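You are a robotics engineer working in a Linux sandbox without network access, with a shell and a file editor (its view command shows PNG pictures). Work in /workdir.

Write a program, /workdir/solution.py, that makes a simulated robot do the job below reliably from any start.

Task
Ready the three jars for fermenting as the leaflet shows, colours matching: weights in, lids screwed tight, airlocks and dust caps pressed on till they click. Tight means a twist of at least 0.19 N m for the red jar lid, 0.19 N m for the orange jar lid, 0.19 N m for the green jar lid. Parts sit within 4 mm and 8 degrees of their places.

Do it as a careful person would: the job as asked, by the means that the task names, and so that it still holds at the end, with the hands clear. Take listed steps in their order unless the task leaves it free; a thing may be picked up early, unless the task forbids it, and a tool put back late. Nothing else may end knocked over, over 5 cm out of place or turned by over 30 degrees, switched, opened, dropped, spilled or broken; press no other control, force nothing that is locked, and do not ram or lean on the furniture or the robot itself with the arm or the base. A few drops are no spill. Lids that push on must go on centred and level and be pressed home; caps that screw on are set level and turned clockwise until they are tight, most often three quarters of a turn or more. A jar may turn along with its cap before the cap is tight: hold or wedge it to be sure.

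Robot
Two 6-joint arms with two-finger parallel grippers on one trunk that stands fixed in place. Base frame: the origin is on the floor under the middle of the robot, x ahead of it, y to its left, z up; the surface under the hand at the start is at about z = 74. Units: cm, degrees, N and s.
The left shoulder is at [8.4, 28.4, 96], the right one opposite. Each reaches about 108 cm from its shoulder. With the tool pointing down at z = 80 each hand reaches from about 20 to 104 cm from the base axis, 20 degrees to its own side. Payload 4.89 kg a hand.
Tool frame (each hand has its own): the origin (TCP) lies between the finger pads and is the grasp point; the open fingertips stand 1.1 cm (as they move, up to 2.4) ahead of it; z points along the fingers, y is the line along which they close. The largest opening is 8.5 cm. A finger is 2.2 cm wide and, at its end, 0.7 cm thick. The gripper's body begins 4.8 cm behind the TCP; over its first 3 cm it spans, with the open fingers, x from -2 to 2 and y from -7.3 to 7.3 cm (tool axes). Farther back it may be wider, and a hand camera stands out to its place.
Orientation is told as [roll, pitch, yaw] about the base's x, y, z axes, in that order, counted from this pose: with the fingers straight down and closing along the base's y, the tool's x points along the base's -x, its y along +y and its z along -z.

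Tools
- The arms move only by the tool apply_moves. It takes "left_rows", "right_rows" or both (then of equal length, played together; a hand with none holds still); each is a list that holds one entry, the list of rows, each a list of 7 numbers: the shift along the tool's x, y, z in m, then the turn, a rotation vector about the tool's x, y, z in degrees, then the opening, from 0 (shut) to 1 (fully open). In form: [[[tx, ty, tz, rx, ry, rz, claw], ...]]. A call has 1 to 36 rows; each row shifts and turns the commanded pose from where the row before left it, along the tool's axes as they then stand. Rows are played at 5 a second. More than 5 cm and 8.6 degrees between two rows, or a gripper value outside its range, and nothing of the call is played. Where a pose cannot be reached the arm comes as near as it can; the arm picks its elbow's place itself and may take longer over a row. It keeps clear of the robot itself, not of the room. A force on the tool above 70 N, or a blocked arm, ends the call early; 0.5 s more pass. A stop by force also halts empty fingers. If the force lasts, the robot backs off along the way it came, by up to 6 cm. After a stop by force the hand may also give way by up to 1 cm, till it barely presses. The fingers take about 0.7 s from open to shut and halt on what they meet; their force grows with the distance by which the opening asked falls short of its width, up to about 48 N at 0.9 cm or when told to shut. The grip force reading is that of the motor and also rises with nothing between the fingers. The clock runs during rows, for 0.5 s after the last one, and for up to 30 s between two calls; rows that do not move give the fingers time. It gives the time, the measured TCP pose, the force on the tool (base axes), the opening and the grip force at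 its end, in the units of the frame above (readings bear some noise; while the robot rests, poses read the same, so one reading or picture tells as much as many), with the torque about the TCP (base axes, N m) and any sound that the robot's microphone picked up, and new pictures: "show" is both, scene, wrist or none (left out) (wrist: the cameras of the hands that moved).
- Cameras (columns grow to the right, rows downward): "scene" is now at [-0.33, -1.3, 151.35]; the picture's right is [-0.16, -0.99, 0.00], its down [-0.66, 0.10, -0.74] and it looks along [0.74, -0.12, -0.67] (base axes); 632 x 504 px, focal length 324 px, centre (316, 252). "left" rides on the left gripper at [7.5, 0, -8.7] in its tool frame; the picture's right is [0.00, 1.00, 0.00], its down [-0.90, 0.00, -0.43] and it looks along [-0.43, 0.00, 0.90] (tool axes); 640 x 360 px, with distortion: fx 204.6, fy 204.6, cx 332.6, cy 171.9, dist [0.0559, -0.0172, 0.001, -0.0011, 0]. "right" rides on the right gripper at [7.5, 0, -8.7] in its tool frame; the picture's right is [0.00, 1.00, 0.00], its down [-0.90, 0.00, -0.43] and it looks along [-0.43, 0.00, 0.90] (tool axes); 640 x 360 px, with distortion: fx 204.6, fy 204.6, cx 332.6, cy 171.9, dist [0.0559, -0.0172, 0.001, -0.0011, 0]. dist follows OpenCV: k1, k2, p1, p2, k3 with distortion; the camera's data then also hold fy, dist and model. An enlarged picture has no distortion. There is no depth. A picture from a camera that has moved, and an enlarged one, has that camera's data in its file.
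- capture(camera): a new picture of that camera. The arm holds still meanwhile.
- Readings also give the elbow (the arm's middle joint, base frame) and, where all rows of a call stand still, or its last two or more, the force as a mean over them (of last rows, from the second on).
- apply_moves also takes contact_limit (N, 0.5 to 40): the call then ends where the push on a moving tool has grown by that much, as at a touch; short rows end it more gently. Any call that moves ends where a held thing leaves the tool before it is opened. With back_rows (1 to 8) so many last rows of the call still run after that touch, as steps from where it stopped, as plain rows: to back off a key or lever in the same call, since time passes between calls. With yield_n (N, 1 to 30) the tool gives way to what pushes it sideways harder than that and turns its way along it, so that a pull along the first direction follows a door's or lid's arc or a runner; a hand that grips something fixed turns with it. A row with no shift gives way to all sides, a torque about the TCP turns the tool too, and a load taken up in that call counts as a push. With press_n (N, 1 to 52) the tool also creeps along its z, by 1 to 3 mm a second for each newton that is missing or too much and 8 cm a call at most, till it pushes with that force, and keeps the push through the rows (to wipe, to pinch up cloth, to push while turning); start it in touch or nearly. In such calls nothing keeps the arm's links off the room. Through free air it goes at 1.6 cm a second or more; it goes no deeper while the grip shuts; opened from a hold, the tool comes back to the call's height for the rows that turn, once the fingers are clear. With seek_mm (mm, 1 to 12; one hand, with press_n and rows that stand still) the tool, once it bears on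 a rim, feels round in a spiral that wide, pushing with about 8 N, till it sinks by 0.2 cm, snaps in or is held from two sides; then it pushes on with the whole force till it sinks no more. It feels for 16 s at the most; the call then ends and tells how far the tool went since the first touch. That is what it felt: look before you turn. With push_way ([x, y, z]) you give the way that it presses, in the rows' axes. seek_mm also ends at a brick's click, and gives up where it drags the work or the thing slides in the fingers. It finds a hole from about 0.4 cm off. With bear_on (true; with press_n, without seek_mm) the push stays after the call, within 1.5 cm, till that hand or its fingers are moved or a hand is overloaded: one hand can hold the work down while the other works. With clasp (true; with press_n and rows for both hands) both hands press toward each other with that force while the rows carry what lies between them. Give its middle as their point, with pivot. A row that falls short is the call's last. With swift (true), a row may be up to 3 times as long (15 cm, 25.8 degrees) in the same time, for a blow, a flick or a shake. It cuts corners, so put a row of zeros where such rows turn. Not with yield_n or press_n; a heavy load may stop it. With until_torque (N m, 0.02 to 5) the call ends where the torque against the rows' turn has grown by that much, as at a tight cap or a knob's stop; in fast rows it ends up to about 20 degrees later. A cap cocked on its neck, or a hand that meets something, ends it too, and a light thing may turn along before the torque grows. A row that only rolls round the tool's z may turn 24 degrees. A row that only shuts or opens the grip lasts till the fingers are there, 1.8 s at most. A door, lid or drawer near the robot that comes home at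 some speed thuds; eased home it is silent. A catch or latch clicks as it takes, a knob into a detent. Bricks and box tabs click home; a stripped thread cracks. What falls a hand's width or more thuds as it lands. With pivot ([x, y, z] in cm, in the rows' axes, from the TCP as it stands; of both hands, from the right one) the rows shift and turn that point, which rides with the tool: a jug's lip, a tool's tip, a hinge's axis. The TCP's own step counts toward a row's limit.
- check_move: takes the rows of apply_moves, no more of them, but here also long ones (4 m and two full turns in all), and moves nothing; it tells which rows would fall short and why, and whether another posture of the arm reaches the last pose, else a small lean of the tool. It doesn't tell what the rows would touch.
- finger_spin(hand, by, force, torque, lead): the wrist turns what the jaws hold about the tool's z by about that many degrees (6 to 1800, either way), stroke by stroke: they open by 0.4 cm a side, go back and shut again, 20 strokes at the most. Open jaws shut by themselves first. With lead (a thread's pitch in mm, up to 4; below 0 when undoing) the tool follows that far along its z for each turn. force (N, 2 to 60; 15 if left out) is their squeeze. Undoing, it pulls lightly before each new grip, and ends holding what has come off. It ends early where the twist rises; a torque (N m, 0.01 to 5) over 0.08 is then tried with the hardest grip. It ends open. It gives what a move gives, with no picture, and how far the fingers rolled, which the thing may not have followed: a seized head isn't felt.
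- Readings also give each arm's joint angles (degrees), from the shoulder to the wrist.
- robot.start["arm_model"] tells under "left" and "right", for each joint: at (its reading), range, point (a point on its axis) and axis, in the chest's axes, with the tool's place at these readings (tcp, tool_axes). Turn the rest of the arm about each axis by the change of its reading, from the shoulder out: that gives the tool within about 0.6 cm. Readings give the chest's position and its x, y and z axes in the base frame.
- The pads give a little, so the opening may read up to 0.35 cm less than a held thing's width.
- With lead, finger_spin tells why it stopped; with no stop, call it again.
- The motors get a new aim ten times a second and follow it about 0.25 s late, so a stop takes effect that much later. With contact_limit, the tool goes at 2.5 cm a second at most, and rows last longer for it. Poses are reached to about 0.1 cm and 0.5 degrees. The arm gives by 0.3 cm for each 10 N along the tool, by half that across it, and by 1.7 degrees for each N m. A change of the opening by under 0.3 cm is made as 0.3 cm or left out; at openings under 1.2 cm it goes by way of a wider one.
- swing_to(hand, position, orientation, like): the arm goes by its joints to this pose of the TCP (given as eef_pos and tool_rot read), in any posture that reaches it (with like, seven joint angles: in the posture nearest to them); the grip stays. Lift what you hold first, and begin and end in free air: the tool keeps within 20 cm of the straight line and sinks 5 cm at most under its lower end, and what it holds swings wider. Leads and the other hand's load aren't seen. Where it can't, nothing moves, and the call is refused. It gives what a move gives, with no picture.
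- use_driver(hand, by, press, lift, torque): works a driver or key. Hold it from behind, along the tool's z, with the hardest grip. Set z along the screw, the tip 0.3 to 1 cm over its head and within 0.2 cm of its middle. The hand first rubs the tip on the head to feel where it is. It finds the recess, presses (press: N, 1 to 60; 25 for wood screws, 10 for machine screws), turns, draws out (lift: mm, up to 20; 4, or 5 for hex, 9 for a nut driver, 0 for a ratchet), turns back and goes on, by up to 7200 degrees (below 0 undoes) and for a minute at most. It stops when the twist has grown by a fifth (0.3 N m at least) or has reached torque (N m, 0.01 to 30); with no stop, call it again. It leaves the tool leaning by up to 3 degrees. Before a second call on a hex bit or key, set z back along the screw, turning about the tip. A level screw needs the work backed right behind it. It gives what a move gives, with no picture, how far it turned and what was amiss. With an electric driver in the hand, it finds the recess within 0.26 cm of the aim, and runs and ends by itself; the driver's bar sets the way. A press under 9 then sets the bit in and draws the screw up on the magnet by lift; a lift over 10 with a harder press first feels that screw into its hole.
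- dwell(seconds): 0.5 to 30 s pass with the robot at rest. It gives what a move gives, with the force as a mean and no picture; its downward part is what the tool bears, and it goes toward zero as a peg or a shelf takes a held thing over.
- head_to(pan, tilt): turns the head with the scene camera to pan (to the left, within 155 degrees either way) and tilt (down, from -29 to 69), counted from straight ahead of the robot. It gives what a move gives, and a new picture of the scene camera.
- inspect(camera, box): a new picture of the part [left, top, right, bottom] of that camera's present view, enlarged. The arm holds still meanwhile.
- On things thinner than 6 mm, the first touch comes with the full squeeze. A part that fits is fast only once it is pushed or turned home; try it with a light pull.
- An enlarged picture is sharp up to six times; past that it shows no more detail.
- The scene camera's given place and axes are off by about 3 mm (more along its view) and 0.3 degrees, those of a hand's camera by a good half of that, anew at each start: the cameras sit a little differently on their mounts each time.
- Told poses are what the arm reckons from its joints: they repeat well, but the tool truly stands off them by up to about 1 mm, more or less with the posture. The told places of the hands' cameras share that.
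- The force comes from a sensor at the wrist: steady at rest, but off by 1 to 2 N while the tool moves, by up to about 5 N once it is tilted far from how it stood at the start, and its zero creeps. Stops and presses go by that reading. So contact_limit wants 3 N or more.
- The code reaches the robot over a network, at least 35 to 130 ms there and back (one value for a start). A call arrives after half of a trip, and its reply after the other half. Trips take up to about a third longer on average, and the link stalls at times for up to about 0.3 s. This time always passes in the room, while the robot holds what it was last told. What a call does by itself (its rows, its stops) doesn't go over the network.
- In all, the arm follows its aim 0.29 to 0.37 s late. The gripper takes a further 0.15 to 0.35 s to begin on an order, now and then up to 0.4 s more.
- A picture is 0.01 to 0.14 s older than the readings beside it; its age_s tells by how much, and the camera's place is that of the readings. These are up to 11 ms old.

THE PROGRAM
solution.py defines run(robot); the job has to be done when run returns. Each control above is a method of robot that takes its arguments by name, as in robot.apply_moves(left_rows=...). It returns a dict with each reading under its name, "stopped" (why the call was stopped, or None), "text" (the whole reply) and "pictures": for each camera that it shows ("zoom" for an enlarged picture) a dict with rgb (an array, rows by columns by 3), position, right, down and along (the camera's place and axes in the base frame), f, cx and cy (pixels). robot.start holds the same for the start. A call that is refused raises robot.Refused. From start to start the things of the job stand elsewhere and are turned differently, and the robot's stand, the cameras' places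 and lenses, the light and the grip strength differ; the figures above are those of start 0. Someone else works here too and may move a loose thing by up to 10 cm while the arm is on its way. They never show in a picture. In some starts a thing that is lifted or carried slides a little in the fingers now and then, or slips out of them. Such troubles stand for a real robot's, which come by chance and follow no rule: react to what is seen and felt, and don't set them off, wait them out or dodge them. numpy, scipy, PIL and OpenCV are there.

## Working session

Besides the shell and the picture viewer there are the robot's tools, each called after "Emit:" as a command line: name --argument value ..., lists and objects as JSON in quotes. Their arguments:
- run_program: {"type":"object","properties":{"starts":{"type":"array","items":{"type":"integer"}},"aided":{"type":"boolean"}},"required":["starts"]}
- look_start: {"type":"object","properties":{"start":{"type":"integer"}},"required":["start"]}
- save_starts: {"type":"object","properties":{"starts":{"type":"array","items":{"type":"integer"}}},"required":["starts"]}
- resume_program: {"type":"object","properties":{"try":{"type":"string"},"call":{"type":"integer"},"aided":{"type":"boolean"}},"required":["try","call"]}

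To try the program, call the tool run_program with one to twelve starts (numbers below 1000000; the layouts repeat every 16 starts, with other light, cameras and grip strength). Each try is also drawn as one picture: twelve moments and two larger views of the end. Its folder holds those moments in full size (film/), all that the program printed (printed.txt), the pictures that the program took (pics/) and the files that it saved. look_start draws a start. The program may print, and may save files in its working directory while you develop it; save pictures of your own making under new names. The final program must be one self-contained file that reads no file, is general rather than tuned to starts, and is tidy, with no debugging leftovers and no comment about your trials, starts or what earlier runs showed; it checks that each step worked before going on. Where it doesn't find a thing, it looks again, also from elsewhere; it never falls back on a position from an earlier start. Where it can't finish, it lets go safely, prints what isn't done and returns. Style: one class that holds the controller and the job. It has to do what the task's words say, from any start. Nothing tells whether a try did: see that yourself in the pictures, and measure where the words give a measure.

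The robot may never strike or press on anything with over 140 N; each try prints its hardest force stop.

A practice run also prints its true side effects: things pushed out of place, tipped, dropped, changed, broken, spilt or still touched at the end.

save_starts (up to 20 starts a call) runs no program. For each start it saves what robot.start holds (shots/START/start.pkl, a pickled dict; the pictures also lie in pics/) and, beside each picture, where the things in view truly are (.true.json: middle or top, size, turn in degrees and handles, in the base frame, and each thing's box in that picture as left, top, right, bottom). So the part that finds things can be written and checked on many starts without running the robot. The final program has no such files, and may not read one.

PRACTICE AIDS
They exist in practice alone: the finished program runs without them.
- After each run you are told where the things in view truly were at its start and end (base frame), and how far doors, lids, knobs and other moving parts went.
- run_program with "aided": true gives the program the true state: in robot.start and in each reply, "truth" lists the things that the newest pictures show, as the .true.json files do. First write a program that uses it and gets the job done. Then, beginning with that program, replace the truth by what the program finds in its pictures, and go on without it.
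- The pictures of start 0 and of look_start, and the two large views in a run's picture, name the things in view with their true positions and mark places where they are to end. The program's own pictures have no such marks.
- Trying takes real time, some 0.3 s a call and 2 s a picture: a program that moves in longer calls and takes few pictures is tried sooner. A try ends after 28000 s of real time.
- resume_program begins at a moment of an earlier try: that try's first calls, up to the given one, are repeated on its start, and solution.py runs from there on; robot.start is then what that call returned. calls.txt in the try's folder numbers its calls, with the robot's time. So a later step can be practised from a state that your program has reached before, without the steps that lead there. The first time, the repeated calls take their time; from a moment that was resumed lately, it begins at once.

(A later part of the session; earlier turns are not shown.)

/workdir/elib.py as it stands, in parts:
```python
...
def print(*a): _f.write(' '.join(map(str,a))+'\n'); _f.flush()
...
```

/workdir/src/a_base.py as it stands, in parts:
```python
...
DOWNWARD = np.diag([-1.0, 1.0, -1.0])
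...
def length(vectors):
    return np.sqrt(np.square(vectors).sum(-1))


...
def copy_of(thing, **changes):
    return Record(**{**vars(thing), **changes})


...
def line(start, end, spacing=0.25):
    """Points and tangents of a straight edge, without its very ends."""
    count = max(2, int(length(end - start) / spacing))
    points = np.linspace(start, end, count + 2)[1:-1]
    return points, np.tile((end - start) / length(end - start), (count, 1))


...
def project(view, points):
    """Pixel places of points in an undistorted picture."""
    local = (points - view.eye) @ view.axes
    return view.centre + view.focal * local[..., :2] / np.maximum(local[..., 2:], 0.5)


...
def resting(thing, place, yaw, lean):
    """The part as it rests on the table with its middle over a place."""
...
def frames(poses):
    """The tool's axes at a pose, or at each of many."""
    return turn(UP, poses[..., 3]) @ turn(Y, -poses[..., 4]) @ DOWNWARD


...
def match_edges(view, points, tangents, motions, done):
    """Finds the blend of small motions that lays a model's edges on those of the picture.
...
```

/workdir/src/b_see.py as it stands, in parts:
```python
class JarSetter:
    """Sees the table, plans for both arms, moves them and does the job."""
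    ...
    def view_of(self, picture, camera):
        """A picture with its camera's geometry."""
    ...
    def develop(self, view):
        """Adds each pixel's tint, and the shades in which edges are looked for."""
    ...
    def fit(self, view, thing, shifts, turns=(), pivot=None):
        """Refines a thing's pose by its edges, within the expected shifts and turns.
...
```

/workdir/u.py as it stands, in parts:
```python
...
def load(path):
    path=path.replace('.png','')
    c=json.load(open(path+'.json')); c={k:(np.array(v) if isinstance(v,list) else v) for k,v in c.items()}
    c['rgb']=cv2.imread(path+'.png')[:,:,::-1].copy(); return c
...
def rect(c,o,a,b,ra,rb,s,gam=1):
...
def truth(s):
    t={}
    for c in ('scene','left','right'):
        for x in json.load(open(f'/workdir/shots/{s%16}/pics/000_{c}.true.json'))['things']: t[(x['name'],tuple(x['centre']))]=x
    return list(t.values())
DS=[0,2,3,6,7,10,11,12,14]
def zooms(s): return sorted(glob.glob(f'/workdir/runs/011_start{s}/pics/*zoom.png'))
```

View /workdir/v/m2.png

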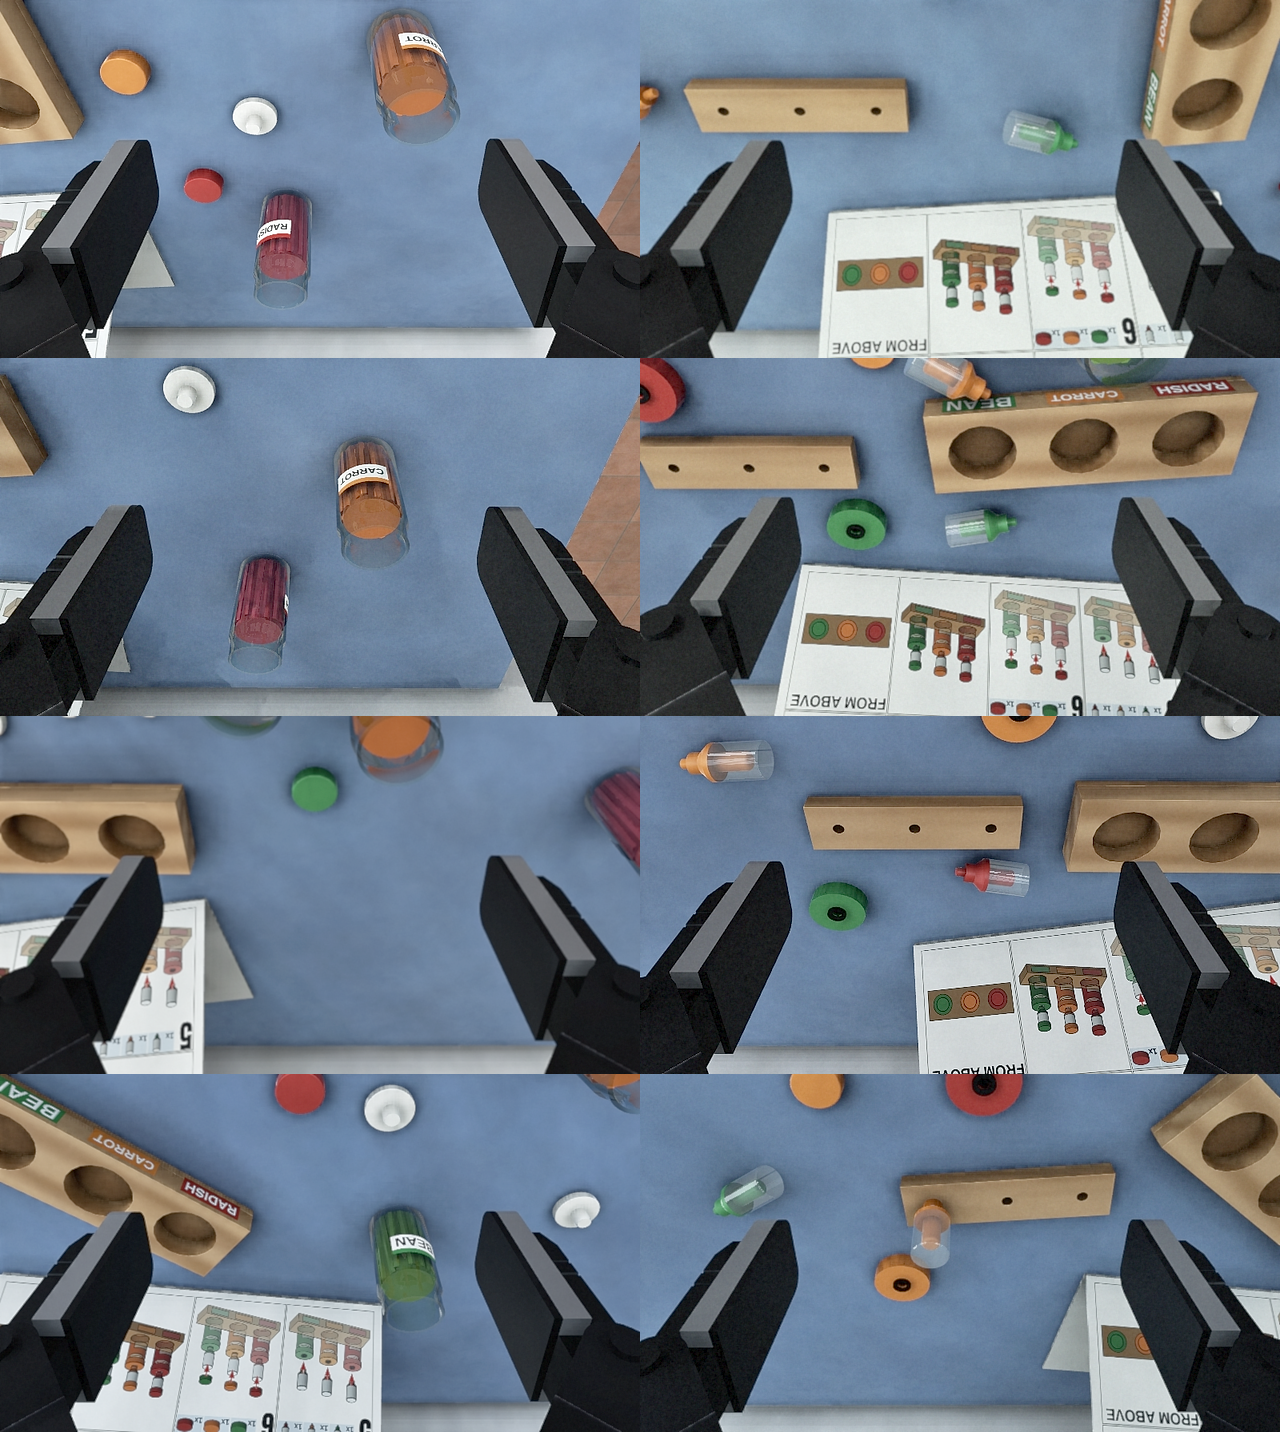

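```bash
cd /workdir && cat > t4.py <<'E'
import sys,pickle
exec(open('src/a_base.py').read()+open('src/b_see.py').read())
from u import load,zooms,DS,rect
np.set_printoptions(precision=3,suppress=True,linewidth=200)
V=[];ims=[]
for s in DS:
    st=pickle.load(open(f'shots/{s}/start.pkl','rb')); J=JarSetter(Record(start=st))
    for h,i in(('left',5),('right',8)):
        R=Rotation.from_euler('xyz',st[h+'_tool_rot'],degrees=True).as_matrix()@DOWNWARD; p=np.array(st[h+'_eef_pos']); c=st['pictures'][h]
        e=(c['position']-p)@R; ax=R.T@np.array([c['right'],c['down'],c['along']]).T
        if s<4: print(s,e,ax[:,2],c['f'],c['cx'],c['cy'])
        z=load(zooms(s)[i]); v=J.develop(J.view_of(z,'scene')); v.eye=e; v.axes=ax; V.append(v)
        z.update(position=e,right=ax[:,0],down=ax[:,1],along=ax[:,2])
        if len(ims)<4: ims.append(np.hstack([rect(z,[1.1,0,0],[0,sg,0],[0,0,1],(3,5.5),(-4.5,1.5),100,.6) for sg in(1,-1)]))
cv2.imwrite('v/m2.png',np.hstack(ims)[:,:1500]); pickle.dump(V,open('/tmp/V.pkl','wb'))
E
python t4.py
```

```text
0 [ 7.62 -0.01 -8.74] [-0.429 -0.     0.903] 204.6 332.6 171.9
0 [ 7.51  0.02 -8.71] [-0.43  -0.001  0.903] 204.6 332.6 171.9
2 [ 7.64  0.03 -8.7 ] [-0.43   0.     0.903] 204.6 332.6 171.9
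2 [ 7.545 -0.002 -8.697] [-0.43  -0.     0.903] 204.6 332.6 171.9
3 [ 7.53  0.08 -8.74] [-0.431  0.     0.902] 204.6 332.6 171.9
3 [ 7.52   0.023 -8.72 ] [-0.43  -0.001  0.903] 204.6 332.6 171.9
```

View /workdir/v/m2.png

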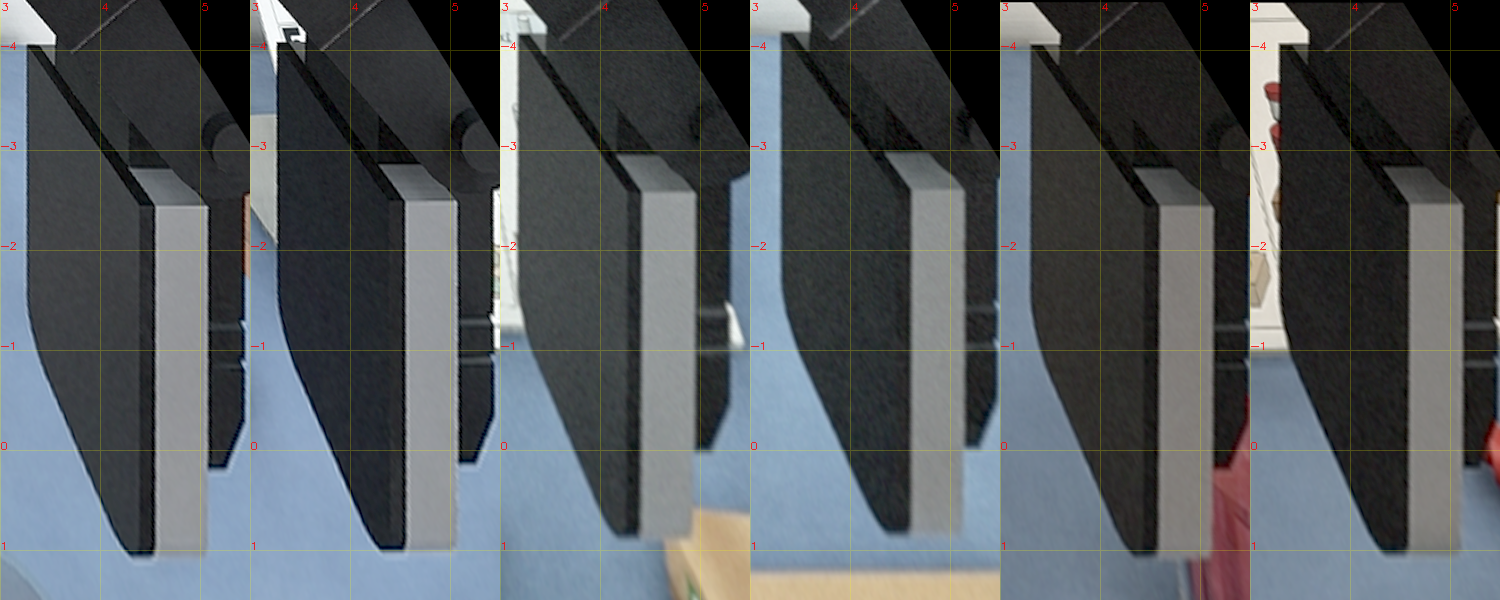

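```bash
cd /workdir && cat > t5.py <<'E'
import sys,pickle
exec(open('src/a_base.py').read()+open('src/b_see.py').read())
from u import load,zooms,DS,truth
np.set_printoptions(precision=3,suppress=True,linewidth=200)
V=pickle.load(open('/tmp/V.pkl','rb'))
def model(c):
    yi,yo,zb,zf,yr=c
    L=[((1.1,yi,-2.3),(1.1,yi,.3)),((1.1,yo,-2.3),(1.1,yo,-.1)),((1.1,yi,zb),(1.1,yo,zb)),((1.1,yi,zf),(1.1,yo,zf)),((-1.1,yr,-2.3),(-1.1,yr,.2))]
    E=[]
    for a,b in L:
        for s in(1,-1):
            A=np.array(a)*(1,s,1);B=np.array(b)*(1,s,1); E.append(line(A,B,length(B-A)/10.5))
    return [np.concatenate(x) for x in zip(*E)]
c=np.array([4.52,5.07,-2.5,.95,4.37])
for it in range(4):
    O=[];D=[]
    for v in V:
        P,T=model(c); done=np.zeros(3)
        for k in range(3):
            b,q=match_edges(v,P+.17*done,T,.17*np.eye(3),done); done+=b
        O.append([*(-.17*done),q])
        M=[(model(c+.02*e)[0]-P) for e in np.eye(5)]
        b,q=match_edges(v,P+.17*done,T,[3*m for m in M],np.full(5,1e-9)); D.append(b*.06)
    O=np.array(O);D=np.array(D); c=c+D.mean(0); print(c,'res sd',D.std(0),'mean off',O.mean(0),'sd',O.std(0))
NAME={'jar lid':'lid','dust cap':'cap','pickling weight':'weight'}
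k=0;E=[]
for s in DS:
    st=pickle.load(open(f'shots/{s}/start.pkl','rb')); J=JarSetter(Record(start=st))
    for h,i in(('left',4),('right',7)):
        v=J.develop(J.view_of(load(zooms(s)[i]),'scene')); R=frames(np.array([0,0,0,0,10.])); es=[]
        for t in truth(s):
            kind=[b for a,b in NAME.items() if a in t['name']]
            if not kind: continue
            th=resting(Record(kind=kind[0]),np.array(t['centre']),0,0)
            px=project(v,th.pos)
            if not(60<px[0]<580 and 30<px[1]<230): continue
            e=[]
            for cal in(0,1):
                v2=copy_of(v,eye=v.eye+cal*R@O[k,:3]); f,q=J.fit(v2,th,[.3*X,.3*Y]); e+=list((f.pos-th.pos)[:2])
            if q>.6: es.append(e)
        print(s,h,O[k],len(es),np.mean(es,0) if es else ''); k+=1
        if es:E.append(np.mean(es,0))
print(np.mean(E,0),np.std(E,0))
E
python t5.py
```

```text
[ 4.532  5.061 -2.508  0.975  4.356] res sd [0.004 0.004 0.003 0.009 0.004] mean off [0.083 0.037 0.018 0.945] sd [0.133 0.107 0.149 0.018]
[ 4.533  5.06  -2.508  0.978  4.355] res sd [0.004 0.002 0.003 0.008 0.004] mean off [0.082 0.037 0.018 0.944] sd [0.132 0.107 0.149 0.017]
[ 4.533  5.06  -2.509  0.979  4.355] res sd [0.004 0.001 0.003 0.008 0.004] mean off [0.082 0.037 0.018 0.944] sd [0.132 0.107 0.149 0.018]
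[ 4.533  5.06  -2.509  0.979  4.355] res sd [0.004 0.002 0.003 0.008 0.004] mean off [0.082 0.037 0.017 0.944] sd [0.132 0.107 0.149 0.018]
0 left [-0.02  -0.001 -0.017  0.957] 3 [-0.328 -0.11  -0.305 -0.113]
0 right [0.025 0.097 0.065 0.906] 2 [-0.096 -0.179 -0.135 -0.067]
2 left [-0.077 -0.003  0.02   0.954] 3 [-0.119  0.136 -0.042  0.135]
2 right [ 0.126  0.284 -0.117  0.958] 3 [-0.213 -0.05  -0.314  0.224]
3 left [0.164 0.011 0.25  0.95 ] 2 [-0.034 -0.074 -0.272  0.002]
3 right [ 0.28   0.032 -0.329  0.923] 2 [ 0.008  0.154 -0.186  0.053]
6 left [0.152 0.136 0.133 0.957] 5 [-0.064 -0.093 -0.263  0.065]
6 right [ 0.135  0.044 -0.051  0.965] 3 [-0.07  -0.138 -0.2   -0.099]
7 left [ 0.047 -0.099 -0.194  0.957] 3 [-0.026  0.116 -0.015 -0.047]
7 right [0.146 0.161 0.066 0.973] 5 [-0.023 -0.014 -0.183  0.128]
10 left [-0.197 -0.041  0.306  0.933] 0 
10 right [ 0.288 -0.052 -0.109  0.94 ] 3 [ 0.131  0.141 -0.152  0.077]
11 left [-0.094  0.077  0.032  0.957] 3 [-0.249 -0.172 -0.163 -0.096]
11 right [ 0.184 -0.029  0.089  0.933] 3 [-0.028  0.052 -0.239  0.025]
12 left [-0.094 -0.009  0.048  0.918] 1 [-0.075  0.166 -0.     0.153]
12 right [ 0.089 -0.194 -0.009  0.916] 3 [-0.085  0.192 -0.175 -0.003]
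14 left [ 0.227  0.113 -0.05   0.945] 0 
14 right [0.098 0.141 0.181 0.942] 2 [ 0.    -0.304 -0.136 -0.066]
[-0.079 -0.011 -0.174  0.023] [0.106 0.146 0.092 0.099]
```

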